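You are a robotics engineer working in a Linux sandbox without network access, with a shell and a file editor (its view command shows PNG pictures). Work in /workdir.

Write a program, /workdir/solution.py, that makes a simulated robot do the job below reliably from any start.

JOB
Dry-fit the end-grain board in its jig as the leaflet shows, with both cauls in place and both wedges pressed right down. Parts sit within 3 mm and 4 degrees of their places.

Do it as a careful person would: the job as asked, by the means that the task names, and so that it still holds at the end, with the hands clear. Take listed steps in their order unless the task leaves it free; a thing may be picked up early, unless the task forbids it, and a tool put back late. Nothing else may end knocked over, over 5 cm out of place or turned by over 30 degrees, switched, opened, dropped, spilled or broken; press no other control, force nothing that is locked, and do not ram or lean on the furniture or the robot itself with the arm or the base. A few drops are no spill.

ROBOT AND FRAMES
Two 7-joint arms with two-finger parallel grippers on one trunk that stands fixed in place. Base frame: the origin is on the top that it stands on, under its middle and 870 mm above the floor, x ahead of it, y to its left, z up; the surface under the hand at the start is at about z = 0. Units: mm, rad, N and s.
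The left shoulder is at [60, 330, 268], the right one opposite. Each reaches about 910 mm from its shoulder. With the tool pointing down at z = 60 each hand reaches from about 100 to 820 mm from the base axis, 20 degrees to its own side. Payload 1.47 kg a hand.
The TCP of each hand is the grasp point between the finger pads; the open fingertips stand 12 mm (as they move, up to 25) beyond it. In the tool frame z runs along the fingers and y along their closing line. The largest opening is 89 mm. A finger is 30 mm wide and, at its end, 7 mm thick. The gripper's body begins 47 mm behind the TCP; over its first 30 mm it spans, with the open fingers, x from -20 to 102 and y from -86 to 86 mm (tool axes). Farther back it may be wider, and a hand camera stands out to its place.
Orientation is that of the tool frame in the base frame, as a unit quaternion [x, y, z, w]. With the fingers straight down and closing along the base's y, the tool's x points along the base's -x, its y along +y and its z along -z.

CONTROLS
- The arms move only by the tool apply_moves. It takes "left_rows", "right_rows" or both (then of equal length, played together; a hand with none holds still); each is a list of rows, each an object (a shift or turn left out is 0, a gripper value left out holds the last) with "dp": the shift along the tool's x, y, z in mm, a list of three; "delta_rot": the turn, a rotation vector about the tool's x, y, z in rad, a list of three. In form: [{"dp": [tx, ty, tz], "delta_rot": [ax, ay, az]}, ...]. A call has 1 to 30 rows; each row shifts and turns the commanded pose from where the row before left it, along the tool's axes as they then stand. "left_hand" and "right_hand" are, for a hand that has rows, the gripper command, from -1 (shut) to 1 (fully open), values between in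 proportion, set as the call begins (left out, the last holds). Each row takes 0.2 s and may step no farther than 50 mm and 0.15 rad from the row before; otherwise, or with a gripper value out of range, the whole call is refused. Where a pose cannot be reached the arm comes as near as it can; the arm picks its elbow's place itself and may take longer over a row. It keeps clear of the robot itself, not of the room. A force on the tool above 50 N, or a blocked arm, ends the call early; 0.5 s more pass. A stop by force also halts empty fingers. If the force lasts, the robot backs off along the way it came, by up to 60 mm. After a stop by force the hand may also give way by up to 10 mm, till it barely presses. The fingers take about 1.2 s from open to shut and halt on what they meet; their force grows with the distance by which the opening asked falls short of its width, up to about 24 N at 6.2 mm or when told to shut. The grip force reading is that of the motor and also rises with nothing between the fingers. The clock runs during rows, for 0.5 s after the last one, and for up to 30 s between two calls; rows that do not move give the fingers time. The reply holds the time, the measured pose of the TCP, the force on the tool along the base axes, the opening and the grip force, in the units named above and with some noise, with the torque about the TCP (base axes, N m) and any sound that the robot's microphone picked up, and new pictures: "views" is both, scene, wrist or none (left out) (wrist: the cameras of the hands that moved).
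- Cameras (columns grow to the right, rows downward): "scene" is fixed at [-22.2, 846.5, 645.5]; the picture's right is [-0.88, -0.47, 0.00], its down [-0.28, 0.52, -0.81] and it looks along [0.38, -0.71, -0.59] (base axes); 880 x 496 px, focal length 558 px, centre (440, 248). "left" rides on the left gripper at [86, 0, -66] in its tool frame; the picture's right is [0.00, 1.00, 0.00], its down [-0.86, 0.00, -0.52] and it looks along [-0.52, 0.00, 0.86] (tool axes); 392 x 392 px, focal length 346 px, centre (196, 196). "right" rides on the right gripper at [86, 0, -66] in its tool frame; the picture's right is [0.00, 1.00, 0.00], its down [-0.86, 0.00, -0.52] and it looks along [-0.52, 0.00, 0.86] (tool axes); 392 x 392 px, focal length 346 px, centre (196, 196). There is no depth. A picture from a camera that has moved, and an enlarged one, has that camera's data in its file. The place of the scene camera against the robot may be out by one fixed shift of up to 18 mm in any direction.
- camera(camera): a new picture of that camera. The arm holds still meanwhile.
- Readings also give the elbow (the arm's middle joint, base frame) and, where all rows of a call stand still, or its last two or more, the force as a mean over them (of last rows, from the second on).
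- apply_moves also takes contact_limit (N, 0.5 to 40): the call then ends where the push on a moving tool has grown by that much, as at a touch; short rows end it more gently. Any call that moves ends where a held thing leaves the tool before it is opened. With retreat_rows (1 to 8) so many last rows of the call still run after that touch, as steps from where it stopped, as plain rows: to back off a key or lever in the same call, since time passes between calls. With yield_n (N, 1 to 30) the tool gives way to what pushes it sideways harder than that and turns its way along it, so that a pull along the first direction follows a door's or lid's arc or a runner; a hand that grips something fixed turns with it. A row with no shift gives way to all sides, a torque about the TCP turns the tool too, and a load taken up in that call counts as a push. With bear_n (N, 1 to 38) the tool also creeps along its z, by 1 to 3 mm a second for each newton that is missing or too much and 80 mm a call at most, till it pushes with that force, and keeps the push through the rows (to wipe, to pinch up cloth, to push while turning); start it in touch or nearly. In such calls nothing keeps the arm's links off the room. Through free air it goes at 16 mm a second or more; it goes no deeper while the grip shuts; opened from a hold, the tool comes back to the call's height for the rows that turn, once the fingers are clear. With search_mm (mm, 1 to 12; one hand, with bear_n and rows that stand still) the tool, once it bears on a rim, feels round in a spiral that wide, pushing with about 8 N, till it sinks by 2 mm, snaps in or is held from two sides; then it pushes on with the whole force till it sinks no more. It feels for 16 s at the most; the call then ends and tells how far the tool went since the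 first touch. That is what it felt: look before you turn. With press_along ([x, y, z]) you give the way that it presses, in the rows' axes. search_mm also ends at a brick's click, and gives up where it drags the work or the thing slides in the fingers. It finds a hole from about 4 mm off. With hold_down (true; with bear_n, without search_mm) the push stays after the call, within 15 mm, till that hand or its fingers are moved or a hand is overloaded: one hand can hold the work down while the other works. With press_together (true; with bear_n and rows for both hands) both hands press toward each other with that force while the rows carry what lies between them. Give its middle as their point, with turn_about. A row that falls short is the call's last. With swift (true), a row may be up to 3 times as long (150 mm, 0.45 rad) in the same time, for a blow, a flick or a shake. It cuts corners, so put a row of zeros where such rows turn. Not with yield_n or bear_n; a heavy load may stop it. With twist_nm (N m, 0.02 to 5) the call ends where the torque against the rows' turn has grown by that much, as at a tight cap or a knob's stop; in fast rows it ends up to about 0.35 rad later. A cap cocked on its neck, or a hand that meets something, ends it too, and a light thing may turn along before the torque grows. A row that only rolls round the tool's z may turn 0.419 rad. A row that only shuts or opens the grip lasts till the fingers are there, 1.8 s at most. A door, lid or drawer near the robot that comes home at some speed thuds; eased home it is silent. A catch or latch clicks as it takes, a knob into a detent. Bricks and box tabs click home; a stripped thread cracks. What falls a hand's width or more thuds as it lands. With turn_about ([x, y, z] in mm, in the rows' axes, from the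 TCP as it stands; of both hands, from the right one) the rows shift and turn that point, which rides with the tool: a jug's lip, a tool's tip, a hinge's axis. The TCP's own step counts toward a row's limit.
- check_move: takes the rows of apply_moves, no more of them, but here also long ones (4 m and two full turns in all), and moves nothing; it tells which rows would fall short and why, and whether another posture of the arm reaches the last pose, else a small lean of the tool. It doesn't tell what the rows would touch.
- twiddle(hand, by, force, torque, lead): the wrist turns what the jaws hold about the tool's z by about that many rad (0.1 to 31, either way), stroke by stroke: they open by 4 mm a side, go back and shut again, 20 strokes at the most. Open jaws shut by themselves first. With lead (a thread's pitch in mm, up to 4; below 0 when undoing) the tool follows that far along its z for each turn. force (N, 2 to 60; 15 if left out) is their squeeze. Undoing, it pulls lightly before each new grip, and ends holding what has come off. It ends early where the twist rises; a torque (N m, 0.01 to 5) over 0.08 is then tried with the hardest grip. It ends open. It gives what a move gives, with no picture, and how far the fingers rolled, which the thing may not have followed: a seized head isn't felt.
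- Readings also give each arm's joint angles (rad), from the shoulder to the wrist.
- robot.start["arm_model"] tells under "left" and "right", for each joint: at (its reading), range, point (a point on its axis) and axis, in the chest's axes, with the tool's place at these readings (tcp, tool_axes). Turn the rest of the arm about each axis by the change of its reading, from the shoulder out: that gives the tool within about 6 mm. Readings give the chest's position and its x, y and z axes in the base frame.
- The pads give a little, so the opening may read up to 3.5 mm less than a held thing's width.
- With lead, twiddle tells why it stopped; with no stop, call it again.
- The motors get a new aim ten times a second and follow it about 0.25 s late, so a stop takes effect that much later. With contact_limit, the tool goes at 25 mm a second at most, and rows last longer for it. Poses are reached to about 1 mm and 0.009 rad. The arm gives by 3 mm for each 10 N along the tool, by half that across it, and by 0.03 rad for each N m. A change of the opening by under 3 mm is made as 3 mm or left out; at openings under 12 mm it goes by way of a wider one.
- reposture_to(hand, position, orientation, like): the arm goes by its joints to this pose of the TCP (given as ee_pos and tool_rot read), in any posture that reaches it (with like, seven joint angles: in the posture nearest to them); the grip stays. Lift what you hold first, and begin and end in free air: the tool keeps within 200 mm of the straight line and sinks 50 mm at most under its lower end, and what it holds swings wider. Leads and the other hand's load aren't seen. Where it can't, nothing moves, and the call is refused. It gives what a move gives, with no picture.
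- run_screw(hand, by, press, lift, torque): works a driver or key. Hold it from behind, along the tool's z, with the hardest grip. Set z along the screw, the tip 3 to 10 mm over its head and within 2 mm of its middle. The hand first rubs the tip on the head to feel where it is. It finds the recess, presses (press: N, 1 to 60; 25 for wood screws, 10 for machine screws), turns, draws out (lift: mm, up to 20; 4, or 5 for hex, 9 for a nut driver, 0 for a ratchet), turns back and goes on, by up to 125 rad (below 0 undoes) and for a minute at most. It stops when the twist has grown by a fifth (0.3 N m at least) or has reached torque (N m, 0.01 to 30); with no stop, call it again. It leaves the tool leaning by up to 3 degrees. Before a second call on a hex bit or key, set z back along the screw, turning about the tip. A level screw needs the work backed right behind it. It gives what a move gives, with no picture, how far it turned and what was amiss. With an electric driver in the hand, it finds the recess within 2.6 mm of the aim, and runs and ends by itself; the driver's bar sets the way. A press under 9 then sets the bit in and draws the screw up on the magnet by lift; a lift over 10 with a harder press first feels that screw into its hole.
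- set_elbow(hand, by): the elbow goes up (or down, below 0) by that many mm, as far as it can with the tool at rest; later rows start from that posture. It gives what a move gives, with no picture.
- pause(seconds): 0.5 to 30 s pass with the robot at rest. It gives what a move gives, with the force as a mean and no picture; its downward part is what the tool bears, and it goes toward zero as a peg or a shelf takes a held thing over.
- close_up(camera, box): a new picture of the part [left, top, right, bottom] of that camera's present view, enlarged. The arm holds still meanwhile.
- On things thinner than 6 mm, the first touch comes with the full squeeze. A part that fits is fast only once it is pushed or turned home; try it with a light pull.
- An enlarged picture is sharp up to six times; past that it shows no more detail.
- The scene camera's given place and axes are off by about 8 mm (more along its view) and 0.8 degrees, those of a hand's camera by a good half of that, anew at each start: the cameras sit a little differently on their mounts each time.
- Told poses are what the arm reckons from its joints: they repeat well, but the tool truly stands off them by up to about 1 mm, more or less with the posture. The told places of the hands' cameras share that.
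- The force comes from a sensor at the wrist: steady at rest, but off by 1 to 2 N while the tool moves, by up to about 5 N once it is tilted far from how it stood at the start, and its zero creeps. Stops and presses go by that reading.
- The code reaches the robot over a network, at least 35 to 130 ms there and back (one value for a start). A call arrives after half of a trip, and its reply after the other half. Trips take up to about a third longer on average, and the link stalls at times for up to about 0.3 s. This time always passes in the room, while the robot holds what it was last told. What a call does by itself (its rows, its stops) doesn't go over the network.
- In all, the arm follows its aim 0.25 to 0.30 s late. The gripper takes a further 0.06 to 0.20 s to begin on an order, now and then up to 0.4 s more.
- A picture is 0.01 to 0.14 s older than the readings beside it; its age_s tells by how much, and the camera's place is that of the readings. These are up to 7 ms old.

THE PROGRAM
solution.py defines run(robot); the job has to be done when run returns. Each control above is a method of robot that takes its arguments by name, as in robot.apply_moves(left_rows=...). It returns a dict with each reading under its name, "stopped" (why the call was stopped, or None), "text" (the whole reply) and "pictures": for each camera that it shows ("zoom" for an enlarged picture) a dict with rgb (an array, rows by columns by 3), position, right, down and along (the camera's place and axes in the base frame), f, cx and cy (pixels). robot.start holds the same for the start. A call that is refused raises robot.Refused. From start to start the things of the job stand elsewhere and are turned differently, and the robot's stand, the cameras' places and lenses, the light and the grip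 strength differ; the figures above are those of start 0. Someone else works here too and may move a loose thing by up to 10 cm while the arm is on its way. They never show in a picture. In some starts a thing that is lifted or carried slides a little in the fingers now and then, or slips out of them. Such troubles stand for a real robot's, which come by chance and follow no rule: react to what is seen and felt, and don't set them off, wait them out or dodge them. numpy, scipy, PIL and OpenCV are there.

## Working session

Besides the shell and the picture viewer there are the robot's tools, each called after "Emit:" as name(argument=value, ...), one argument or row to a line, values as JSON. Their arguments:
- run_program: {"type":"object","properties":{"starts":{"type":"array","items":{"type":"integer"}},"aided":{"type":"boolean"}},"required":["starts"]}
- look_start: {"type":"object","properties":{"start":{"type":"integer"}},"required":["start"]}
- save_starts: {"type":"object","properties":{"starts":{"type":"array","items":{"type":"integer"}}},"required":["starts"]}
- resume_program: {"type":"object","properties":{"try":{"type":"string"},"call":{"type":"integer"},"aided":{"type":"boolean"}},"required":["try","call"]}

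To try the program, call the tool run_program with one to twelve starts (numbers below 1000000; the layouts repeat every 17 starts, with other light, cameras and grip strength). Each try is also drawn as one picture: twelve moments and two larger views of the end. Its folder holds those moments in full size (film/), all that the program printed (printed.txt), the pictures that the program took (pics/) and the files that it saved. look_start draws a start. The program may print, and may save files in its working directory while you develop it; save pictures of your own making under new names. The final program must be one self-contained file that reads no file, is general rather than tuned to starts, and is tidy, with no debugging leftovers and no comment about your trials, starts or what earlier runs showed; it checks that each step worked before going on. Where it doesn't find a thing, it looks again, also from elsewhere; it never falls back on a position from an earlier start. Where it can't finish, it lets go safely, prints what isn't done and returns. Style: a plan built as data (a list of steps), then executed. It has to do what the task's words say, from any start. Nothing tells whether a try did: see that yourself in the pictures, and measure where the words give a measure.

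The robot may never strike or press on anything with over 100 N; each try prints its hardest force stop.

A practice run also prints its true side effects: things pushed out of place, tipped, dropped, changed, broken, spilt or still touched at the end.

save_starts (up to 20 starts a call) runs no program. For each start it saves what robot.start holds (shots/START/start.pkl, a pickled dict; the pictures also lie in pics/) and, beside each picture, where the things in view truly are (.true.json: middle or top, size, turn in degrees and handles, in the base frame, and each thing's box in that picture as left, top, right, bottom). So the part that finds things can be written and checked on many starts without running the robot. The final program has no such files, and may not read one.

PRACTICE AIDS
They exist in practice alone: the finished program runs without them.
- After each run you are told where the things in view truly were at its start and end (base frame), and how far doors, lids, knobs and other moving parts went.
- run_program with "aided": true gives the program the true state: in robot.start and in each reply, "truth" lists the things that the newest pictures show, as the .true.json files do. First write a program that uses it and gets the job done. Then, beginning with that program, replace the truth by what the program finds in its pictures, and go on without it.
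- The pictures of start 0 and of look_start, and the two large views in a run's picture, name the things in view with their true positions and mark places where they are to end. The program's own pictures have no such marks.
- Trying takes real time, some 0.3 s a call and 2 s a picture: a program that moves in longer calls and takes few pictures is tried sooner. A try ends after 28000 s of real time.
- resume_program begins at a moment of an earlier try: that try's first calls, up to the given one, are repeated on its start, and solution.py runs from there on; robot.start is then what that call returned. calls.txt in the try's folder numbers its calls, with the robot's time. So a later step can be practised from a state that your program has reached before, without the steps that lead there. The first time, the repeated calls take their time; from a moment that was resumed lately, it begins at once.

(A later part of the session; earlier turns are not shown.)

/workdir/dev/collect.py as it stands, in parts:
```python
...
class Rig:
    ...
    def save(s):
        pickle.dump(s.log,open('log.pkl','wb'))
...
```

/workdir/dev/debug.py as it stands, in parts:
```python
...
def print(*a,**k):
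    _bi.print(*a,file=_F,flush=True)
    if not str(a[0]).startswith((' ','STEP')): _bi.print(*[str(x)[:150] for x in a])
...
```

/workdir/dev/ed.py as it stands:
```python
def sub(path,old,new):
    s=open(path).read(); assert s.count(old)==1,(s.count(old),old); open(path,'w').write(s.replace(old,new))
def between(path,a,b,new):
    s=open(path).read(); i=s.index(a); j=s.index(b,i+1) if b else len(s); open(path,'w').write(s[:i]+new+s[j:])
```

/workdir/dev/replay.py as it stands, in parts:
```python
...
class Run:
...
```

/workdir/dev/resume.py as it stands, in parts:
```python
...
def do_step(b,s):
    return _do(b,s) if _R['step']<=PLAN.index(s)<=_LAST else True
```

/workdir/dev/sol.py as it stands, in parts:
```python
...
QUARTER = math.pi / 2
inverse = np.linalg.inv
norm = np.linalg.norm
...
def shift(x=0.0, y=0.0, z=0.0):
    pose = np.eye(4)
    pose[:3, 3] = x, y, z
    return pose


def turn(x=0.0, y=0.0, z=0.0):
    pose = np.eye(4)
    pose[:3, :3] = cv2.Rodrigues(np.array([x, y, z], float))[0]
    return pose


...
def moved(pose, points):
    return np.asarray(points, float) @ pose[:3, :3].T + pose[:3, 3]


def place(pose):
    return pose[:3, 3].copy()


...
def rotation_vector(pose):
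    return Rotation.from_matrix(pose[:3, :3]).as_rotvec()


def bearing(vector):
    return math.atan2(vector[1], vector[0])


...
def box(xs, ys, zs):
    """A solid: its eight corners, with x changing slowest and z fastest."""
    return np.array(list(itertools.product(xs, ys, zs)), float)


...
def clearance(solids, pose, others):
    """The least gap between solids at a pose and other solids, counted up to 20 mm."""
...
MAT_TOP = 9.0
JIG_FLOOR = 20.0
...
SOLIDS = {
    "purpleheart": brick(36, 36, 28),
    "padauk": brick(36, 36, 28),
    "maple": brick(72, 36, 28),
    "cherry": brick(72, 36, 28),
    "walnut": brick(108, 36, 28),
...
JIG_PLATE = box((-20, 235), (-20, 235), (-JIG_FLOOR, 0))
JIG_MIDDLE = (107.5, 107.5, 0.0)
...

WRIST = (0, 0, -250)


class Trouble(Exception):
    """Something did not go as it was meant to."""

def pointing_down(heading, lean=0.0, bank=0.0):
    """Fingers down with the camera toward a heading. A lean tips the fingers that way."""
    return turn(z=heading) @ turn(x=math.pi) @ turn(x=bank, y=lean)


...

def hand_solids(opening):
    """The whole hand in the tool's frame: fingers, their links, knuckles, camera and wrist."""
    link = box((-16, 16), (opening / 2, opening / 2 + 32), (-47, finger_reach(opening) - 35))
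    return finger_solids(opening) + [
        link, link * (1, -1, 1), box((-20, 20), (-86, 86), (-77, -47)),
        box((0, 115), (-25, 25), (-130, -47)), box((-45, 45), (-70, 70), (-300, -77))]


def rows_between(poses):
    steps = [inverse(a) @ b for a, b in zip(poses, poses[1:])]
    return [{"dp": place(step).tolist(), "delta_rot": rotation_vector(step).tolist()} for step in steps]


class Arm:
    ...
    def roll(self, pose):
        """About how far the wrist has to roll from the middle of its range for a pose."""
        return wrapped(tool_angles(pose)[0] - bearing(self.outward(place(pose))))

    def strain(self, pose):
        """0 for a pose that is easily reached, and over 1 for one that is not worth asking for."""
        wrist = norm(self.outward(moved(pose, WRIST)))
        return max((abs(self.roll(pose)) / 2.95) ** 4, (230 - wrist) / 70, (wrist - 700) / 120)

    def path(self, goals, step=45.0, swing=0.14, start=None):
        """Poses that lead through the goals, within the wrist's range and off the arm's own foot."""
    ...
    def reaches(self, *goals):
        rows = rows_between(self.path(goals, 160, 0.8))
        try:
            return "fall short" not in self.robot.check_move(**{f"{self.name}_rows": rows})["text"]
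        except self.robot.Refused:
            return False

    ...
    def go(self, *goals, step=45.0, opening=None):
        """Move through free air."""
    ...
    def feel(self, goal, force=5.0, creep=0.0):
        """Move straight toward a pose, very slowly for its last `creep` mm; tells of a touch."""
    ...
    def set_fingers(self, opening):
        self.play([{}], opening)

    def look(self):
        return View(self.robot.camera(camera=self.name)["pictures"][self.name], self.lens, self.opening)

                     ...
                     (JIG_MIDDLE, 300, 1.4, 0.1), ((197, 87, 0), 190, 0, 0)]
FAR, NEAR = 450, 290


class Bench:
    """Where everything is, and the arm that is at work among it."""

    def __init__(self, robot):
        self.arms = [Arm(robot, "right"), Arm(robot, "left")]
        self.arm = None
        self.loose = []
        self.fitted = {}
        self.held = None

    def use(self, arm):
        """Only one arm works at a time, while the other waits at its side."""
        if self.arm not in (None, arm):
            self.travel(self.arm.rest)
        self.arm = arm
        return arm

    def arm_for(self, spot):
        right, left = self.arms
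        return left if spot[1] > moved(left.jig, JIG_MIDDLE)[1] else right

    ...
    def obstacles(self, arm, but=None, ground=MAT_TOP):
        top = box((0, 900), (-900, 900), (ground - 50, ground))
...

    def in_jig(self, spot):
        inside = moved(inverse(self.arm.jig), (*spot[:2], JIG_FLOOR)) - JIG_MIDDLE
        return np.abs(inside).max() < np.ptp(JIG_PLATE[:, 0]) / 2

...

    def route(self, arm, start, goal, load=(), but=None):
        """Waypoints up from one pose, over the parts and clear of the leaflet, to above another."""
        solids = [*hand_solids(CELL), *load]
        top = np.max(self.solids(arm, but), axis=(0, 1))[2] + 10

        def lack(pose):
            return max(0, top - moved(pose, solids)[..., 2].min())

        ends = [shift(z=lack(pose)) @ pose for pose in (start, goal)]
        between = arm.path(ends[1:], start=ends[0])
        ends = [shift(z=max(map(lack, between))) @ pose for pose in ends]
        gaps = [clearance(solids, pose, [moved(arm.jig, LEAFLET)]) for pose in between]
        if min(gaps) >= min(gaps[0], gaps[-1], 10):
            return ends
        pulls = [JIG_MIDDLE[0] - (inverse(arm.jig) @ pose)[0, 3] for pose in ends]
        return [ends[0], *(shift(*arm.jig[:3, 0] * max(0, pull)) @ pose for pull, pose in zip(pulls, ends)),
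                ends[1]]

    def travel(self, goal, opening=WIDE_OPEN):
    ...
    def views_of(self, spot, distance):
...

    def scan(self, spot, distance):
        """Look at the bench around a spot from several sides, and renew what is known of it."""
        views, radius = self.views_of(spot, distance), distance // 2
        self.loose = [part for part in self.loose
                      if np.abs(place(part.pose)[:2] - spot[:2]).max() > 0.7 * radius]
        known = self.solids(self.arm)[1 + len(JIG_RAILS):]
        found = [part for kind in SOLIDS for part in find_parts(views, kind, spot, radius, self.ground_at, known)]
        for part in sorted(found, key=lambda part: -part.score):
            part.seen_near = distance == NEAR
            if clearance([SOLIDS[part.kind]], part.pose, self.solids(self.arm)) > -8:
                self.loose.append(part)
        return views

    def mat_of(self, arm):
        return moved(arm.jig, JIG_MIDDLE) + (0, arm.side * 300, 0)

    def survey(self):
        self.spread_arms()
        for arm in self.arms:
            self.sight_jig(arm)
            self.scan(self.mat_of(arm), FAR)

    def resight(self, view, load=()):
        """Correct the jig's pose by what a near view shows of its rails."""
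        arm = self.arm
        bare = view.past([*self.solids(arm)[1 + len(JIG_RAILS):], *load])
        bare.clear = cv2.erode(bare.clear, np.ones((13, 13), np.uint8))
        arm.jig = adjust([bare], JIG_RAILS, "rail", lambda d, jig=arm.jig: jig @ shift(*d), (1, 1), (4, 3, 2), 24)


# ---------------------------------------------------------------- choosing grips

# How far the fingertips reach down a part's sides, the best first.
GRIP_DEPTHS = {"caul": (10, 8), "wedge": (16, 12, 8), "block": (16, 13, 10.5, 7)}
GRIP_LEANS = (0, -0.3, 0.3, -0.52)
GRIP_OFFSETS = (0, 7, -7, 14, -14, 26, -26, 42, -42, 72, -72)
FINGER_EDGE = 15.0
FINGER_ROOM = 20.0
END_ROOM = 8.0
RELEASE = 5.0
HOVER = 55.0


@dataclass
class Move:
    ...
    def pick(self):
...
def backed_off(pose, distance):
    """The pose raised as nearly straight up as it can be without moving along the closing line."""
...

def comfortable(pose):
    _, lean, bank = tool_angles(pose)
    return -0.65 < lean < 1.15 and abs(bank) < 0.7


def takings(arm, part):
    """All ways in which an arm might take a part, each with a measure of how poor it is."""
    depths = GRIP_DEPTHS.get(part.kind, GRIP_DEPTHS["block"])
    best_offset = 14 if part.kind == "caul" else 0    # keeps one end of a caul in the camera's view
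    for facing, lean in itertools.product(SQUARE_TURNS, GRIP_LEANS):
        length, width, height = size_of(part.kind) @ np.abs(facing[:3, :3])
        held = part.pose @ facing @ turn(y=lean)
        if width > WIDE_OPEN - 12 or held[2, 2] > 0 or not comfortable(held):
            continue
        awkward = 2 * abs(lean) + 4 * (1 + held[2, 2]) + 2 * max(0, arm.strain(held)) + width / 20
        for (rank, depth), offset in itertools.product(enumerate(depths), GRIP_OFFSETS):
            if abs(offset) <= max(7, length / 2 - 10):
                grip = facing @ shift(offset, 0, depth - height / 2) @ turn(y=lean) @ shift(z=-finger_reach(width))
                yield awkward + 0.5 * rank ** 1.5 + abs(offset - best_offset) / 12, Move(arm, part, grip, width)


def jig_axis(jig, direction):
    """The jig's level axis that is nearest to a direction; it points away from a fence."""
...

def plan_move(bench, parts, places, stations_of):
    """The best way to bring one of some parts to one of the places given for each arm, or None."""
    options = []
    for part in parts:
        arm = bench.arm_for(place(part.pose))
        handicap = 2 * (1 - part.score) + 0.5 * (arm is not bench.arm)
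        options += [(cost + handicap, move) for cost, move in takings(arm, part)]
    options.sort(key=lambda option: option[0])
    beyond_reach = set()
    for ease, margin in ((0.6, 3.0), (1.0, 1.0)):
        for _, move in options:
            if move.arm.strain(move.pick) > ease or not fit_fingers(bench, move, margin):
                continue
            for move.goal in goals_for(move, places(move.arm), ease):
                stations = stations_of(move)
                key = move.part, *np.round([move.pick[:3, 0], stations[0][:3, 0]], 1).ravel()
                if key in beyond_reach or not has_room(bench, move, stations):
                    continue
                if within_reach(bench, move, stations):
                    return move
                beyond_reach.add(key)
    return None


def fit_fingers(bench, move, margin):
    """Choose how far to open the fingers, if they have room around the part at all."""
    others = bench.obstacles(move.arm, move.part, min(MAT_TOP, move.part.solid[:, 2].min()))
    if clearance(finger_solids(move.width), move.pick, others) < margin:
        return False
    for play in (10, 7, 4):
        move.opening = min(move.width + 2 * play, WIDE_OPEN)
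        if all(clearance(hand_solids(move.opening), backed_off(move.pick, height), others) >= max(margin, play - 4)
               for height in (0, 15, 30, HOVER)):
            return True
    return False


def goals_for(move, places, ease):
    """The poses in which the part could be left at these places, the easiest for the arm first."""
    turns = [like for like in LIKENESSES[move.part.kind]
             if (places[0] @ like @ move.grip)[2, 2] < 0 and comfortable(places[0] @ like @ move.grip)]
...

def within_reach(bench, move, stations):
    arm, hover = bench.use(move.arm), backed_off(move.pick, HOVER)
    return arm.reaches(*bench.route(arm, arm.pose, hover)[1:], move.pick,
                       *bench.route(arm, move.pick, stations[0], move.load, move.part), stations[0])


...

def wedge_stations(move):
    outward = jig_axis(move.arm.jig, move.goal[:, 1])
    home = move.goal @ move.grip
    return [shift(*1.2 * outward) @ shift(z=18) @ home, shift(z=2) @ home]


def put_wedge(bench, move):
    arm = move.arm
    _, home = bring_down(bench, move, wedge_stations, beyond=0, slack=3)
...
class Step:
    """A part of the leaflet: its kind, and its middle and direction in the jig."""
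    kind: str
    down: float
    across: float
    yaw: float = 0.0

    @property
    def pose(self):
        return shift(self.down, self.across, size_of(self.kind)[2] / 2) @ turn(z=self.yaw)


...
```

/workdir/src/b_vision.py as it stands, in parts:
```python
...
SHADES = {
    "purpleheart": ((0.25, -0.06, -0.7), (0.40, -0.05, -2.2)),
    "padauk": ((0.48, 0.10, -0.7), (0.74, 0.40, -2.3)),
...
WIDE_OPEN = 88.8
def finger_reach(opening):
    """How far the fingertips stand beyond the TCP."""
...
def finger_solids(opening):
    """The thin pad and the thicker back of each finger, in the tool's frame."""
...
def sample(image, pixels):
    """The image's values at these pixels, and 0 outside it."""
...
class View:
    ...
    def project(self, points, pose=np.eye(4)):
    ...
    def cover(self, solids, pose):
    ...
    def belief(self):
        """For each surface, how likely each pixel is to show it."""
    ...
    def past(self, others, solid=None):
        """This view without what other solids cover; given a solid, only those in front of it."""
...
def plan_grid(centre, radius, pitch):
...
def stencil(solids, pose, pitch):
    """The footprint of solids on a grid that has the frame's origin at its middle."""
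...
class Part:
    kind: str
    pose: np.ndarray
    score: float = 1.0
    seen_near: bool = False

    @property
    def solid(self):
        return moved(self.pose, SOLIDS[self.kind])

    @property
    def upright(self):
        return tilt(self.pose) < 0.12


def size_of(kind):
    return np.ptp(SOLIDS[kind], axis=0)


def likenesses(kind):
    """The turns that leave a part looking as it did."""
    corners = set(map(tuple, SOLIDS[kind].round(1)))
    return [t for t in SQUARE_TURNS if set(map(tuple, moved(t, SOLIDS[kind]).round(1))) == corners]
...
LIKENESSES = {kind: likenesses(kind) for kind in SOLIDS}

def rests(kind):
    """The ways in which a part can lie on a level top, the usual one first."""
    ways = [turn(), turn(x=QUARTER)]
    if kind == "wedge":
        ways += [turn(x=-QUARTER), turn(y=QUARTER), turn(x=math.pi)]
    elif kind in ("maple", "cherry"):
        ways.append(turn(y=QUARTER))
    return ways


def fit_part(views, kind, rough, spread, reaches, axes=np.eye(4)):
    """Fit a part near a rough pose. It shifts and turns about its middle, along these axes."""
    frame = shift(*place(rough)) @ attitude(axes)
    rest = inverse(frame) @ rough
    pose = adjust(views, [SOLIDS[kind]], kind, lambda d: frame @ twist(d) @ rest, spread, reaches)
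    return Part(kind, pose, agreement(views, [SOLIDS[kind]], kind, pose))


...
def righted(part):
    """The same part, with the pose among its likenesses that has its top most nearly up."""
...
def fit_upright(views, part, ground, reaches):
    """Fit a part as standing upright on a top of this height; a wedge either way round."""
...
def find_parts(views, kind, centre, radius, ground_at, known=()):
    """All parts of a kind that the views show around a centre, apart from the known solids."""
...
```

```bash
cd /workdir && cp -r src /tmp/src_013 && cat > /tmp/e1.py <<'P'
from ed import *
# ---- vision
v='src/b_vision.py'
between(v,'def rests(kind):','def fit_part(','''def rests(kind):
    """The ways in which a part can lie on a level top: upright, on end, on its side and so on."""
    ways = [turn(), turn(y=QUARTER), turn(x=QUARTER), turn(x=-QUARTER), turn(x=math.pi)]
    length, width, _ = size_of(kind)
    return ways if kind == "wedge" else ways[:2 if length == width else 3]


''')
s=open(v).read().rstrip()+'''


def free_places(views, part, rest, grid, allowed):
    """Poses in which a part could lie in a given way on a mat, with the most room around it."""
    spots = np.dstack([grid, np.full(grid.shape[:2], MAT_TOP)])
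    bare = [sample(np.maximum(view.belief["mat"], view.cover([part.solid], np.eye(4))),
                   view.project(spots)) for view in views]
    free = cv2.medianBlur((np.mean(bare, axis=0) > 0.5).astype(np.uint8), 3)
    distances = cv2.distanceTransform(free, cv2.DIST_L2, 3) * 2
    options = []
    for yaw in np.arange(0, math.tau if part.kind == "wedge" else math.pi, math.pi / 6):
        lying = turn(z=yaw) @ rest
        footprint = stencil([SOLIDS[part.kind]], lying, 2).astype(np.uint8)
        rooms = cv2.erode(distances, footprint, borderValue=0) * allowed
        height = MAT_TOP - moved(lying, SOLIDS[part.kind])[:, 2].min()
        for _ in range(2):
            _, room, _, (column, row) = cv2.minMaxLoc(rooms)
            options.append((room, shift(*grid[row, column], height) @ lying))
            cv2.circle(rooms, (column, row), 30, 0, -1)
    enough = np.clip(0.6 * max(room for room, _ in options), 2, 20)
    return [pose for room, pose in options if room >= enough]


'''
open(v,'w').write(s)
# ---- arm
a='src/c_arm.py'
sub(a,'WRIST = (0, 0, -250)\n','''WRIST = (0, 0, -250)
# The knuckles, the camera and the wrist, in the tool's frame.
HAND_BODY = [box((-20, 20), (-86, 86), (-77, -47)), box((0, 115), (-25, 25), (-130, -47)),
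             box((-45, 45), (-70, 70), (-300, -77))]
''')
between(a,'def hand_solids(','def rows_between','''def hand_solids(opening):
    """The whole hand in the tool's frame."""
    link = box((-16, 16), (opening / 2, opening / 2 + 32), (-47, finger_reach(opening) - 35))
    return [*finger_solids(opening), link, link * (1, -1, 1), *HAND_BODY]


''')
sub(a,'''        return max((abs(self.roll(pose)) / 2.95) ** 4, (230 - wrist) / 70, (wrist - 700) / 120)
''','''        trailing = norm(self.outward(place(pose))) - wrist
        return max((self.roll(pose) / 2.95) ** 4, (230 - wrist) / 70, (wrist - 700) / 120,
                   (trailing - 125) / 40)
''')
# ---- bench
b='src/d_bench.py'
sub(b,'FAR, NEAR = 450, 290\n','''FAR, NEAR = 450, 290
# The mats lie this far to either side of the jig's middle; with it they fill the work area.
MAT_DISTANCE = 300
WORK_AREA = (165, 465)
# Where to look for a part that is missing, as (ahead, aside, distance) from the jig's middle.
SEARCH = [(0, 300, FAR), (0, 0, FAR), (0, -300, FAR),
          *itertools.product((-100, 100), (200, 400, 0, -200, -400), [NEAR])]
''')
sub(b,'''        self.held = None

''','''        self.held = None
        self.setbacks = 0

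''')
between(b,'    def in_jig(','    def route(','''    @property
    def middle(self):
        return moved(self.arm.jig, JIG_MIDDLE)

    def in_work_area(self, spot):
        return (np.abs(spot - self.middle)[:2] < WORK_AREA).all()

    def ground_at(self, spot):
        """The height of what a part would lie on at a spot: the board, the jig or a mat."""
        inside = moved(inverse(self.arm.jig), (*spot[:2], JIG_FLOOR))[:2]
        solids = [JIG_PLATE, *(moved(pose, SOLIDS[step.kind]) for step, pose in self.fitted.items())]
        return max((JIG_FLOOR + solid[:, 2].max() for solid in solids
                    if (solid[:, :2].min(axis=0) < inside).all() and (inside < solid[:, :2].max(axis=0)).all()),
                   default=MAT_TOP)

''')
sub(b,"return left if spot[1] > moved(left.jig, JIG_MIDDLE)[1] else right","return left if spot[1] > self.middle[1] else right")
between(b,'    def scan(','    def survey(','''    def scan(self, spot, distance):
        """Look at the bench around a spot from several sides, and renew what is known of it."""
        views, radius = self.views_of(spot, distance), distance // 2
        self.loose = [part for part in self.loose
                      if np.abs(place(part.pose) - spot)[:2].max() > 0.7 * radius]
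        known = self.loose + [Part(step.kind, self.arm.jig @ pose) for step, pose in self.fitted.items()]
        found = [part for kind in SOLIDS for part in find_parts(
            views, kind, spot, radius, self.ground_at, [part.solid for part in known if part.kind == kind])]
        for part in sorted(found, key=lambda part: -part.score):
            part.seen_near = distance == NEAR
            if clearance([SOLIDS[part.kind]], part.pose, self.solids(self.arm)) > -8:
                self.loose.append(part)

    def sure_of(self, part):
        """Off the work area there are other wooden things, which may look somewhat like a part."""
        needed = 0.45 if self.in_work_area(place(part.pose)) else 0.75
        return part.score > needed and (part.upright or part.seen_near)

    def find(self, kind):
        """The loose parts of a kind, the best seen first. If none is known, they are searched for."""
        search = [(self.middle + (ahead, self.arm.side * aside, 0), distance)
                  for ahead, aside, distance in SEARCH]
        while True:
            parts = sorted((part for part in self.loose if part.kind == kind), key=lambda part: -part.score)
            if any(map(self.sure_of, parts)):
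                return list(filter(self.sure_of, parts))
            glimpses = [(place(part.pose), NEAR) for part in parts if not part.seen_near]
            if not glimpses and not search:
                return []
            spot, distance = (glimpses or search).pop(0)
            self.use(self.arm_for(spot))
            self.scan(spot, distance)

    def mat_of(self, arm):
        return self.middle + (0, arm.side * MAT_DISTANCE, 0)

''')
P
PYTHONPATH=dev python3 /tmp/e1.py && python3 - <<'P'
import sys; sys.path.insert(0,'/workdir/dev')
from ed import *
g='/workdir/src/e_grips.py'
between(g,'def plan_move(','def within_reach(','''def plan_move(bench, parts, places, stations_of):
    """The best way to bring one of some parts to one of the places given for each arm, or None."""
    variety = np.random.default_rng(bench.setbacks)    # a way that keeps failing is not repeated
    options = []
    for part in parts:
        arm = bench.arm_for(place(part.pose))
        handicap = 2 * (1 - part.score) + 0.5 * (arm is not bench.arm)
        options += [(cost + handicap + variety.uniform(0, max(0, bench.setbacks - 1)), move)
                    for cost, move in takings(arm, part)]
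    options.sort(key=lambda option: option[0])
    beyond_reach = set()
    for (pick_strain, margin), put_strain in itertools.product(((0.6, 3.0), (1.0, 1.0)), (0.3, 1.0)):
        for _, move in options:
            if move.arm.strain(move.pick) > pick_strain or not fit_fingers(bench, move, margin):
                continue
            for move.goal in goals_for(move, places(move.arm), put_strain):
                stations = stations_of(move)
                key = move.part, *np.round([move.pick[:3, 0], stations[0][:3, 0]], 1).ravel()
                if key in beyond_reach or not has_room(bench, move, stations):
                    continue
                if within_reach(bench, move, stations):
                    return move
                beyond_reach.add(key)
    return None


def over_known_ground(bench, pose):
    """A hand that leans far carries its wrist low, so that has to stay over the work area."""
    return pose[2, 2] < -0.75 or bench.in_work_area(moved(pose, WRIST))


def fit_fingers(bench, move, margin):
    """Choose how far to open the fingers, if they have room around the part at all."""
    others = bench.obstacles(move.arm, move.part, min(MAT_TOP, move.part.solid[:, 2].min()))
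    if (not over_known_ground(bench, move.pick) or clearance(HAND_BODY, np.eye(4), move.load) < 3
            or clearance(finger_solids(move.width), move.pick, others) < margin):
        return False
    for play in (10, 7, 4):
        move.opening = min(move.width + 2 * play, WIDE_OPEN)
        gaps = (clearance(hand_solids(move.opening), backed_off(move.pick, height), others)
                for height in (0, 15, 30, HOVER))
        if all(gap >= max(margin, play - 4) for gap in gaps):
            return True
    return False


def goals_for(move, places, most_strain):
    """The poses in which the part could be left at these places, the easiest for the arm first."""
    turns = [like for like in LIKENESSES[move.part.kind] if comfortable(places[0] @ like @ move.grip)]
    goals = [(move.arm.strain(spot @ like @ move.grip), spot @ like) for spot in places for like in turns]
    return [goal for strain, goal in sorted(goals, key=lambda option: option[0]) if strain <= most_strain]


def has_room(bench, move, stations):
    into_jig = len(stations) > 1
    if into_jig and stations[0][2, 2] > -0.9 or not over_known_ground(bench, stations[0]):
        return False
    others = bench.obstacles(move.arm, move.part)
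    return all(clearance(hand_solids(move.width + RELEASE), pose, others) > 0.5
               and clearance(move.load, pose, others) > -2.5 for pose in stations)


''')
sub(g,'''def comfortable(pose):
    _, lean, bank''','''def comfortable(pose):
    if pose[2, 2] > 0:
        return False
    _, lean, bank''')
sub(g,"if width > WIDE_OPEN - 12 or held[2, 2] > 0 or not comfortable(held):","if width > WIDE_OPEN - 12 or not comfortable(held):")
P
git -C /workdir status >/dev/null 2>&1 || echo nogit
rm src/f_job.py
cat > src/f_handling.py <<'P'
# ---------------------------------------------------------------- carrying parts

def take(bench, move):
    """Look at a part from just above it, and grip it. Tells whether the move still stands."""
    arm, part = bench.use(move.arm), move.part
    bench.travel(backed_off(move.pick, HOVER))
    view = arm.look().past(bench.solids(arm, part), part.solid)
    if part.upright:
        ground = place(part.pose)[2] - size_of(part.kind)[2] / 2
        seen = fit_upright([view], part, ground, (10, 7, 5, 3, 2))
    else:
        seen = fit_part([view], part.kind, part.pose, (6, 6, 1, 0.05, 0.05, 0.1), (7, 5, 3, 2))
    if seen.score < 0.45:
        raise Trouble(f"the {part.kind} is not where it was seen")
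    change, part.pose = inverse(part.pose) @ seen.pose, seen.pose
    if norm(place(change)) > 6 or norm(rotation_vector(change)) > 0.2:
        return False
    arm.go(backed_off(move.pick, 30), opening=move.opening)
    arm.set_fingers(move.opening)
    if arm.feel(move.pick) and norm(place(arm.pose) - place(move.pick)) > 3:
        raise Trouble(f"something is in the way of the fingers at the {part.kind}")
    arm.set_fingers(0)
    if abs(arm.opening - move.width + 1.5) > 4:
        arm.set_fingers(move.opening)
        raise Trouble(f"the fingers missed the {part.kind}")
    bench.loose.remove(part)
    move.grip, bench.held = inverse(part.pose) @ arm.pose, move
    return True


def holds(move):
    return move.arm.opening > move.width - 8


def check_hold(move):
    if not holds(move):
        raise Trouble(f"the {move.part.kind} slipped out of the fingers")


def look_in_hand(bench, move):
    """See how the part sits in the fingers by now. Tells whether that could be made out."""
    view, held = move.arm.look(), Part(move.part.kind, None, 0.0)
    for slide, swing in itertools.product((0, 9), (0, 0.25, -0.25)):
        if held.score < 0.7:
            rough = view.tool @ shift(z=slide) @ turn(y=swing) @ inverse(move.grip)
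            seen = fit_part([view], held.kind, rough, (5, 0.5, 5, 0.01, 0.12, 0.01),
                            (10, 7, 5, 3, 2), view.tool)
            held = seen if seen.score > held.score + 0.1 else held
    if held.score < 0.3:
        return False
    move.grip = inverse(held.pose) @ view.tool
    bench.resight(view, [held.solid])
    return True


def carry(bench, move, station):
    move.arm.go(*bench.route(move.arm, move.arm.pose, station, move.load), step=32)


def lower(move, station, beyond):
    """Go straight down to a station, and a little beyond it unless the part touches down."""
    arm = move.arm
    arm.go(shift(z=arm.pose[2, 3] - station[2, 3]) @ station)
    arm.feel(shift(z=-beyond) @ station, creep=beyond + 4)
    check_hold(move)


def bring_into_jig(bench, move, stations_of, beyond):
    """Carry the held part to its first station; gives its stations for the grip as it now is."""
    for _ in range(2):
        carry(bench, move, stations_of(move)[0])
        if not look_in_hand(bench, move):
            raise Trouble(f"the {move.part.kind} does not sit well in the fingers")
        stations = stations_of(move)
        lower(move, stations[0], beyond)
        if move.arm.pose[2, 3] < stations[0][2, 3] + 3.5:
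            return stations
    raise Trouble(f"something is in the way of the {move.part.kind}")


def let_go(bench, move):
    """Open the fingers as far as there is room, and draw them off; gives the part's last pose."""
    arm, pose = move.arm, move.arm.pose @ inverse(move.grip)
    roomy = (play for play in (24, 12)
             if clearance(hand_solids(move.width + play), arm.pose, bench.obstacles(arm)) > 3)
    arm.set_fingers(move.width + next(roomy, RELEASE))
    bench.held = None
    arm.go(backed_off(arm.pose, 24), step=12)
    return pose


def put_aside(bench, move):
    carry(bench, move, move.goal @ move.grip)
    look_in_hand(bench, move)
    lower(move, move.goal @ move.grip, beyond=12)
    part = righted(Part(move.part.kind, let_go(bench, move)))
    part.seen_near = True
    bench.loose.append(part)


def put_block(bench, move):
    entry, beside = bring_into_jig(bench, move, block_stations, beyond=4)
    slide = (place(beside) - place(entry)) / END_ROOM
    raised = shift(z=move.arm.pose[2, 3] + 1 - beside[2, 3])
    move.arm.feel(shift(*2 * slide) @ raised @ beside, force=4, creep=END_ROOM + 2)
    check_hold(move)
    let_go(bench, move)
    return beside @ inverse(move.grip)


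def put_caul(bench, move):
    _, against = bring_into_jig(bench, move, caul_stations, beyond=0)
    move.arm.feel(shift(*-2 * jig_axis(move.arm.jig, against[:, 1])) @ against, force=9, creep=8)
    check_hold(move)
    let_go(bench, move)
    return move.goal


def put_wedge(bench, move):
    _, home = bring_into_jig(bench, move, wedge_stations, beyond=0)
    move.arm.feel(home, force=6, creep=16)
    check_hold(move)
    return let_go(bench, move)


# ---------------------------------------------------------------- getting parts home

def inspect(bench, step):
    """See from near by how a part sits in the jig."""
    arm = bench.arm
    pose = arm.jig @ bench.fitted[step]
    above = shift(*place(pose)) @ shift(z=85)
    options = sorted((above @ pointing_down(bearing(pose[:, 0]) + i * QUARTER) for i in range(4)),
                     key=lambda option: abs(arm.roll(option) - arm.roll(arm.pose)))
    viewpoint = next(filter(bench.can_visit, options), None)
    if viewpoint is None:
        raise Trouble(f"there is no view of the {step.kind}")
    bench.travel(viewpoint)
    view = arm.look()
    bare = view.past(bench.solids(arm, step), moved(pose, SOLIDS[step.kind]))
    seen = fit_part([bare], step.kind, pose, (5, 5, 3 * (step.kind == "wedge"), 0, 0, 0.1), (8, 5, 3, 2))
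    del bench.fitted[step]
    if seen.score < 0.3:
        raise Trouble(f"the {step.kind} is not in its place")
    bench.resight(view, [seen.solid])
    bench.fitted[step] = inverse(arm.jig) @ seen.pose


def offset_of(bench, step):
    """How far the sides of a part that face away from the fences stand from where they belong."""
    return moved(bench.fitted[step], SOLIDS[step.kind]).max(axis=0) - step.solid.max(axis=0)


def pushes(bench, step, direction, beyond):
    """Ways to push a part to its place with the fingers' edges, as (opening, start, goal)."""
    arm, pose = bench.arm, bench.fitted[step]
    others, aside = bench.obstacles(arm, step), np.abs(direction[[1, 0, 2]])
    faces = ((moved(pose, SOLIDS[step.kind]) @ direction).min() - 4,
             (step.solid @ direction).min() + beyond)
    for inset, offset, way in itertools.product((34, 20), (0, 8, 14), (1, -1)):
        opening = np.clip(np.ptp(step.solid @ aside) - inset, 8, WIDE_OPEN)
        middle = place(pose) + offset * aside
        middle[2] = size_of(step.kind)[2] - 7 + finger_reach(opening)
        start, goal = (arm.jig @ shift(*middle + direction * (face - FINGER_EDGE - middle @ direction))
                       @ pointing_down(bearing(way * direction)) for face in faces)
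        gaps = (clearance(hand_solids(opening), end, others) for end in (start, goal))
        if arm.strain(start) < 1 and min(gaps) > 0.9:
            yield opening, start, goal


def push(bench, step, direction, beyond):
    """Push a part along one of the jig's axes, to its place and a little beyond."""
    arm = bench.arm
    ways = sorted(pushes(bench, step, direction, beyond), key=lambda way: arm.strain(way[1]) // 0.1)
    for opening, start, goal in ways:
        if arm.reaches(start):
            break
    else:
        raise Trouble(f"there is no room to push the {step.kind}")
    bench.travel(shift(z=14) @ start, opening)
    arm.set_fingers(opening)
    if arm.feel(start) and arm.pose[2, 3] > start[2, 3] + 3:
        inspect(bench, step)
        raise Trouble(f"the fingers did not get behind the {step.kind}")
    arm.feel(goal, force=8, creep=6.5)
    arm.go(shift(*arm.jig[:3, :3] @ direction * -3) @ arm.pose)
    bench.fitted[step] = shift(*-np.abs(direction) * offset_of(bench, step)) @ bench.fitted[step]


def settle_block(bench, step):
    """Push a block toward both fences until it is seen to be home."""
    for tolerance in (2.0, 2.4, 3.0):
        for axis in np.argsort(-offset_of(bench, step)[:2]):
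            if offset_of(bench, step)[axis] > 2:
                push(bench, step, -np.eye(3)[axis], beyond=2.5)
        inspect(bench, step)
        if offset_of(bench, step)[:2].max() <= tolerance:
            return
    raise Trouble(f"the {step.kind} does not go home")


def settle_caul(bench, step):
    """Nudge a caul endways to the middle of the board's side, and push it up to the board."""
    along, outward = np.abs(step.pose[:3, :2].T).round()
    aim = 0.0
    inspect(bench, step)
    for tolerance in (1.5, 1.8, 2.0, 2.3, 2.6):
        endways, gap = offset_of(bench, step) @ np.transpose([along, outward])
        if abs(endways) > tolerance:
            push(bench, step, -np.sign(endways) * along, beyond=-np.sign(endways) * aim)
            inspect(bench, step)
            aim = np.clip(aim - offset_of(bench, step) @ along, -3, 3)
        elif gap > tolerance:
            push(bench, step, -outward, beyond=2.5)
            inspect(bench, step)
        else:
            return
    raise Trouble("the caul does not go home")


def settle_wedge(bench, step):
    """Press a wedge with the shut fingers until its top is felt to be right down."""
    arm = bench.arm
    for _ in range(2):
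        inspect(bench, step)
        if np.abs(offset_of(bench, step)[:2]).max() > 4:
            del bench.fitted[step]
            raise Trouble("the wedge has missed its slot")
        top = arm.jig @ step.pose @ shift(z=size_of("wedge")[2] / 2 + finger_reach(0))
        down = min((top @ pointing_down(heading) for heading in (0, math.pi)), key=arm.strain)
        above = shift(z=offset_of(bench, step)[2] + 12) @ down
        bench.travel(above, opening=0)
        arm.set_fingers(0)
        if not arm.feel(shift(z=-4) @ down, creep=20):
            continue
        arm.play([{}] * 15, bear_n=WEDGE_FORCE)
        arm.go(above)
        if arm.feel(shift(z=-4) @ down, creep=20) and arm.pose[2, 3] < down[2, 3] + 2.8:
            return
    raise Trouble("the wedge does not go right down")


P
cat > src/g_job.py <<'P'
# ---------------------------------------------------------------- the job

@dataclass(eq=False)
class Step:
    """A part of the leaflet: its kind, and its middle and direction in the jig."""
    kind: str
    down: float
    across: float
    yaw: float = 0.0

    @property
    def pose(self):
        return shift(self.down, self.across, size_of(self.kind)[2] / 2) @ turn(z=self.yaw)

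    @property
    def solid(self):
        return moved(self.pose, SOLIDS[self.kind])

    def __str__(self):
        return f"{self.kind} at {self.down} mm down and {self.across} mm across the jig"


PLAN = [
    Step("purpleheart", 18, 18),
    Step("walnut", 18, 90, QUARTER),
    Step("purpleheart", 18, 162),
    Step("walnut", 90, 18),
    Step("maple", 54, 72, QUARTER),
    Step("cherry", 108, 54),
    Step("padauk", 90, 90),
    Step("cherry", 72, 126),
    Step("maple", 126, 108, QUARTER),
    Step("walnut", 90, 162),
    Step("purpleheart", 162, 18),
    Step("walnut", 162, 90, QUARTER),
    Step("purpleheart", 162, 162),
    Step("caul", 90, 188),
    Step("caul", 188, 90, QUARTER),
    Step("wedge", 90, 206),
    Step("wedge", 206, 90, -QUARTER),
]

# For each sort of part: the tool's stations in the jig, how it is put there, and how it is got home.
HANDLING = {"block": (block_stations, put_block, settle_block),
            "caul": (caul_stations, put_caul, settle_caul),
            "wedge": (wedge_stations, put_wedge, settle_wedge)}
ATTEMPTS = 12


def plan_rearrangement(bench, part):
    """A move that stands a part up on its mat, or turns it toward that, or clears a neighbour off."""
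    arm = bench.use(bench.arm_for(place(part.pose)))
    views, grid = bench.views_of(bench.mat_of(arm), FAR), plan_grid(bench.mat_of(arm), 160, 2)
    handy = norm(grid - arm.shoulder[:2], axis=2) > 200
    neighbours = [other for other in bench.loose if other is not part and bench.sure_of(other)
                  and clearance([other.solid], np.eye(4), [part.solid]) < 20]
    for other in (part, *neighbours):
        for rest in rests(other.kind)[:1 if other.upright else None]:
            places = free_places(views, other, rest, grid, handy)
            move = places and plan_move(bench, [other], lambda _, places=places: places, plain_stations)
            if move:
                return move
    return None


def adopt(bench, step, parts):
    """Count a part as put into the jig if it already stands there within a push of its place."""
    for part, like in itertools.product(parts, LIKENESSES[step.kind]):
        pose = inverse(bench.arm.jig) @ part.pose @ like
        leeway = (4, 4, 20) if step.kind == "wedge" else (30, 30, 4)
        if ((np.abs(place(pose) - place(step.pose)) < leeway).all()
                and norm(rotation_vector(inverse(step.pose) @ pose)) < 0.2):
            bench.loose.remove(part)
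            bench.fitted[step] = pose
            return True
    return False


def fetch(bench, step, parts):
    """Bring one of these parts into the jig, or else make a move that prepares for it."""
    stations_of, put, _ = HANDLING.get(step.kind, HANDLING["block"])
    in_the_way = [part for part in parts
                  if clearance([part.solid], np.eye(4), bench.solids(bench.arm, part)) < 1.5]
    for group in filter(None, (in_the_way, [part for part in parts if part not in in_the_way])):
        if move := plan_move(bench, group, lambda arm: [arm.jig @ step.pose], stations_of):
            if take(bench, move):
                pose = put(bench, move)
                bench.fitted[step] = inverse(move.arm.jig) @ pose
            return
        if move := plan_rearrangement(bench, group[bench.setbacks % len(group)]):
            if take(bench, move):
                put_aside(bench, move)
            return
    raise Trouble(f"there is no way to bring the {step.kind} to its place")


def empty_hand(bench):
    """Put what is still held back where it was taken."""
    if bench.held and holds(bench.held):
        bench.held.goal = bench.held.part.pose
        put_aside(bench, bench.held)
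    bench.held = None


def do_step(bench, step):
    """Get one part home. After a mishap, look again at where it happened and go on from there."""
    *_, settle = HANDLING.get(step.kind, HANDLING["block"])
    bench.setbacks, mishap = 0, None
    for _ in range(ATTEMPTS):
        try:
            if mishap is not None:
                empty_hand(bench)
                bench.scan(mishap, NEAR)
                mishap = None
            if step not in bench.fitted:
                wanted = sum(other.kind == step.kind for other in PLAN if other not in bench.fitted)
                parts = bench.find(step.kind)[:wanted]
                if not parts:
                    break
                if not adopt(bench, step, parts):
                    fetch(bench, step, parts)
            if step in bench.fitted:
                settle(bench, step)
                return
        except Trouble as trouble:
            print(f"Looking again: {trouble}")
            bench.setbacks, mishap = bench.setbacks + 1, place(bench.arm.pose)
    raise Trouble(f"the {step} could not be fitted")


def doubtful_steps(bench):
    """The steps whose parts a last look over the whole jig does not show in their places."""
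    arm, views = bench.arm, bench.views_of(bench.middle, NEAR)
    doubtful = []
    for step in PLAN:
        pose = arm.jig @ step.pose
        bare = [view.past(bench.solids(arm, step), moved(arm.jig, step.solid)) for view in views]
        seen = fit_part(bare, step.kind, pose, (3, 3, 0, 0, 0, 0.05), (5, 3, 2))
        if seen.score < 0.3 or norm(place(seen.pose) - place(pose)) > 3:
            doubtful.append(step)
    return doubtful


def withdraw(bench):
    """Leave nothing in the hand, and take the arm clear of the work."""
    if bench.arm is None or bench.arm.jig is None:
        return
    try:
        empty_hand(bench)
    except Trouble:
        with contextlib.suppress(Trouble):
            bench.arm.feel(shift(z=-bench.arm.pose[2, 3]) @ bench.arm.pose)
        let_go(bench, bench.held)
    bench.travel(bench.arm.rest)


def run(robot):
    bench, to_do = Bench(robot), list(PLAN)
    try:
        bench.survey()
        for review in (doubtful_steps, lambda _: []):
            while to_do:
                do_step(bench, to_do[0])
                to_do.pop(0)
            to_do = review(bench)
        print("The board is dry-fitted, with both cauls in place and both wedges down.")
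    except Trouble as trouble:
        print(f"Stopped: {trouble}. Not done:", "; ".join(map(str, to_do)) or "the last look")
    with contextlib.suppress(Trouble):
        withdraw(bench)
P
python3 - <<'P'
import sys; sys.path.insert(0,'/workdir/dev')
from ed import *
g='/workdir/src/e_grips.py'
sub(g,'def plan_move(','''def wedge_stations(move):
    """A wedge is started in the middle of its slot, and then goes down along the caul."""
    home = move.goal @ move.grip
    outward = jig_axis(move.arm.jig, move.goal[:, 1])
    return [shift(*1.2 * outward) @ shift(z=18) @ home, shift(z=2) @ home]


def plan_move(''')
sub(g,'HOVER = 55.0\n','HOVER = 55.0\nWEDGE_FORCE = 35.0\n')
P
cat build.sh; ./build.sh debug; python3 -m pyflakes dev/sol.py; sed -i 's/else True$/else None/' dev/resume.py
```

```text
nogit
#!/bin/bash
cd /workdir
cat src/*.py > solution.py
cp solution.py dev/sol.py
for extra in "$@"; do cat dev/$extra.py >> solution.py; done
python3 -m py_compile solution.py
python3.13: No module named pyflakes
```

```bash
cd /workdir && export OMP_NUM_THREADS=1 OPENBLAS_NUM_THREADS=1 && cat > dev/t4.py <<'P'
from replay import *
tiles=[]
for d in ('runs/013_start0','runs/013_start3','runs/013_start4'):
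    R=Run(d); ns=[int(n) for n in re.findall(r'@(\d+) scan',R.txt)][:2]; st=R.states[min(R.states)]
    for n in ns:
        views=[R.view(k) for k in sorted(R.pics) if k<=n][-3:]; cam=views[0].cam; side=1 if cam=='left' else -1
        c=moved(R.jig[cam],JIG_MIDDLE)+(0,side*300,0); grid=plan_grid(c,160,2)
        part=[Part(*p) for p in st['loose'] if p[0]==('walnut' if side>0 else 'caul') and p[2]>.7][0]
        t=time.time(); P=free_places(views,part,turn(),grid,norm(grid-(60,330*side),axis=2)>200); print(len(P),time.time()-t)
        spots=np.dstack([grid,np.full(grid.shape[:2],MAT_TOP)])
        im=np.mean([sample(v.rgb,v.project(spots)) for v in views],axis=0).astype(np.uint8)
        b=np.mean([sample(np.maximum(v.belief['mat'],v.cover([part.solid],np.eye(4))),v.project(spots)) for v in views],axis=0)
        m=np.dstack([cv2.medianBlur((b>0.5).astype(np.uint8),3)*255]*3)
        im,m=[cv2.resize(x,None,fx=2,fy=2) for x in (im,m)]
        for p in P: cv2.polylines(m,[cv2.convexHull(np.round(moved(p,SOLIDS[part.kind])[:,:2]-grid[0,0]).astype(np.int32))],True,(255,0,0))
        tiles.append(np.vstack([im,m]))
Image.fromarray(np.hstack(tiles)).resize((1450,483)).save('/tmp/m.png')
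P
PYTHONPATH=dev python3 dev/t4.py
```

```text
Traceback (most recent call last):
  File "/workdir/dev/t4.py", line 1, in <module>
    from replay import *
  File "/workdir/dev/replay.py", line 2, in <module>
    import sol
  File "/workdir/dev/sol.py", line 13, in <module>
    import cv2
ModuleNotFoundError: No module named 'cv2'
```

View /tmp/m.png

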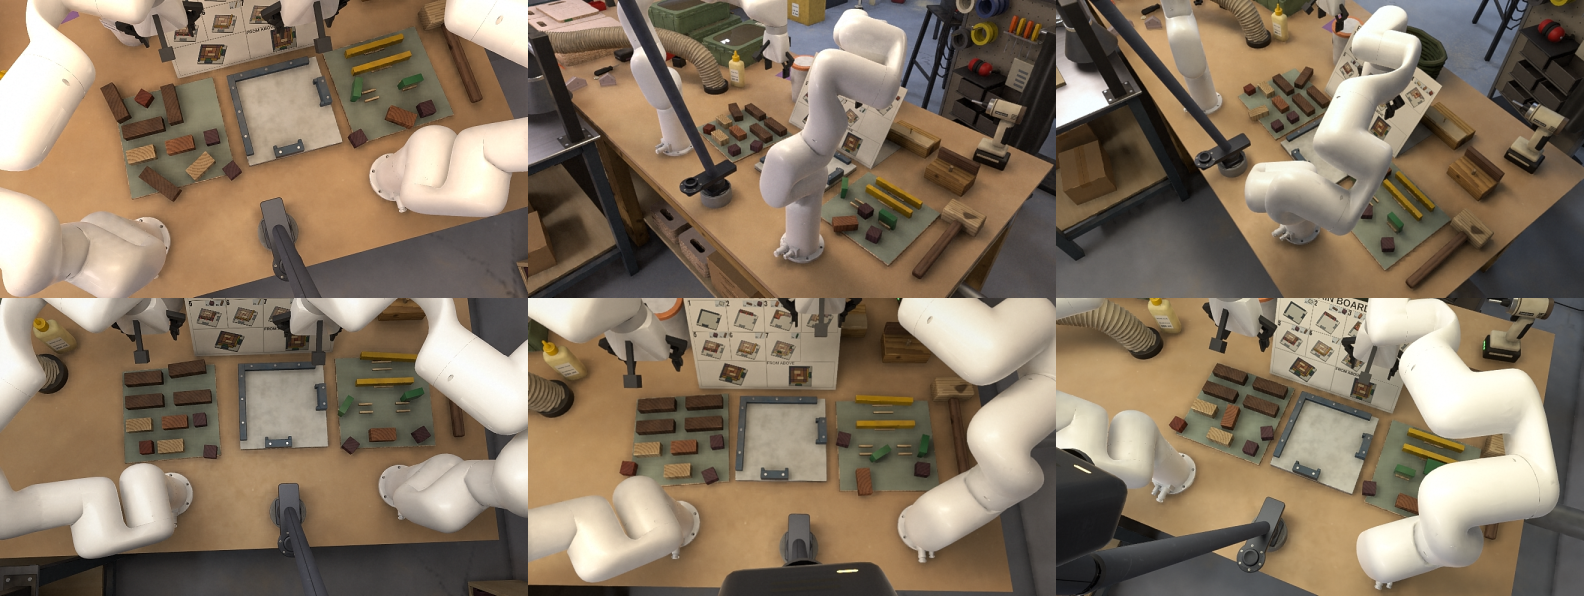

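```bash
cd /workdir && export OMP_NUM_THREADS=1 OPENBLAS_NUM_THREADS=1 && python3 dev/t4.py && cp /tmp/m.png /tmp/m2.png
```

```text
5 0.2460157871246338
4 0.21318769454956055
5 0.21138644218444824
1 0.2190258502960205
4 0.2211606502532959
2 0.2110443115234375
```

View /tmp/m2.png

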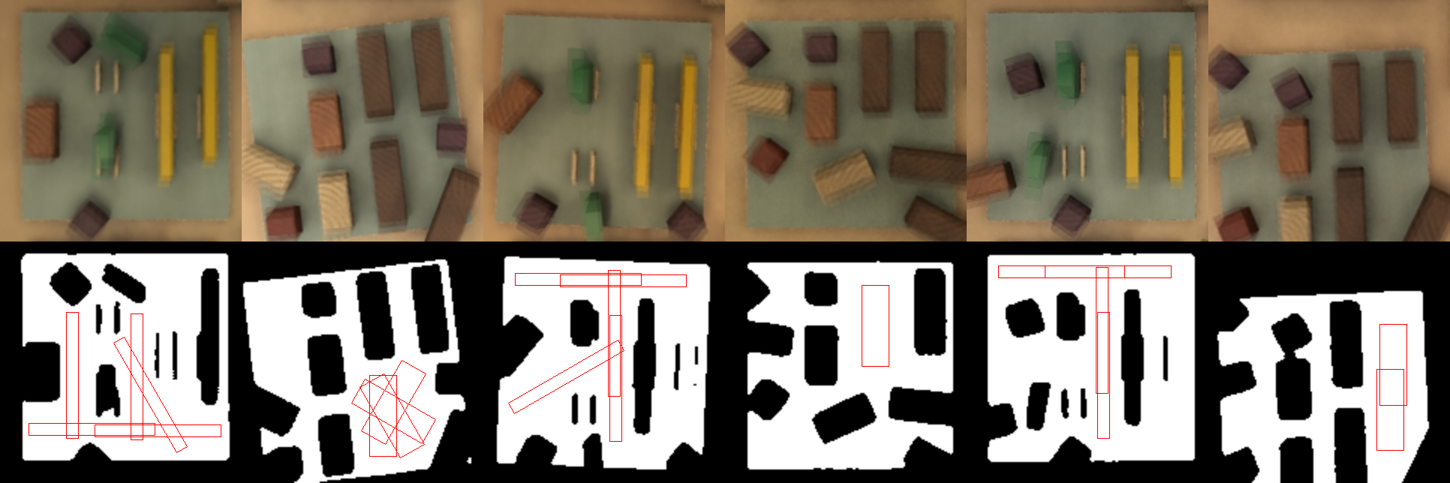

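```bash
cd /workdir && python3 - <<'P'
import sys; sys.path.insert(0,'/workdir/dev')
from ed import *
sub('src/d_bench.py',"needed = 0.45 if self.in_work_area(place(part.pose)) else 0.75","needed = 0.45 if self.in_work_area(place(part.pose)) else 0.62 if part.upright else 0.75")
sub('src/g_job.py',"plan_grid(bench.mat_of(arm), 160, 2)","plan_grid(bench.mat_of(arm), 200, 2)")
P
./build.sh debug
```

```text
(no output)
```

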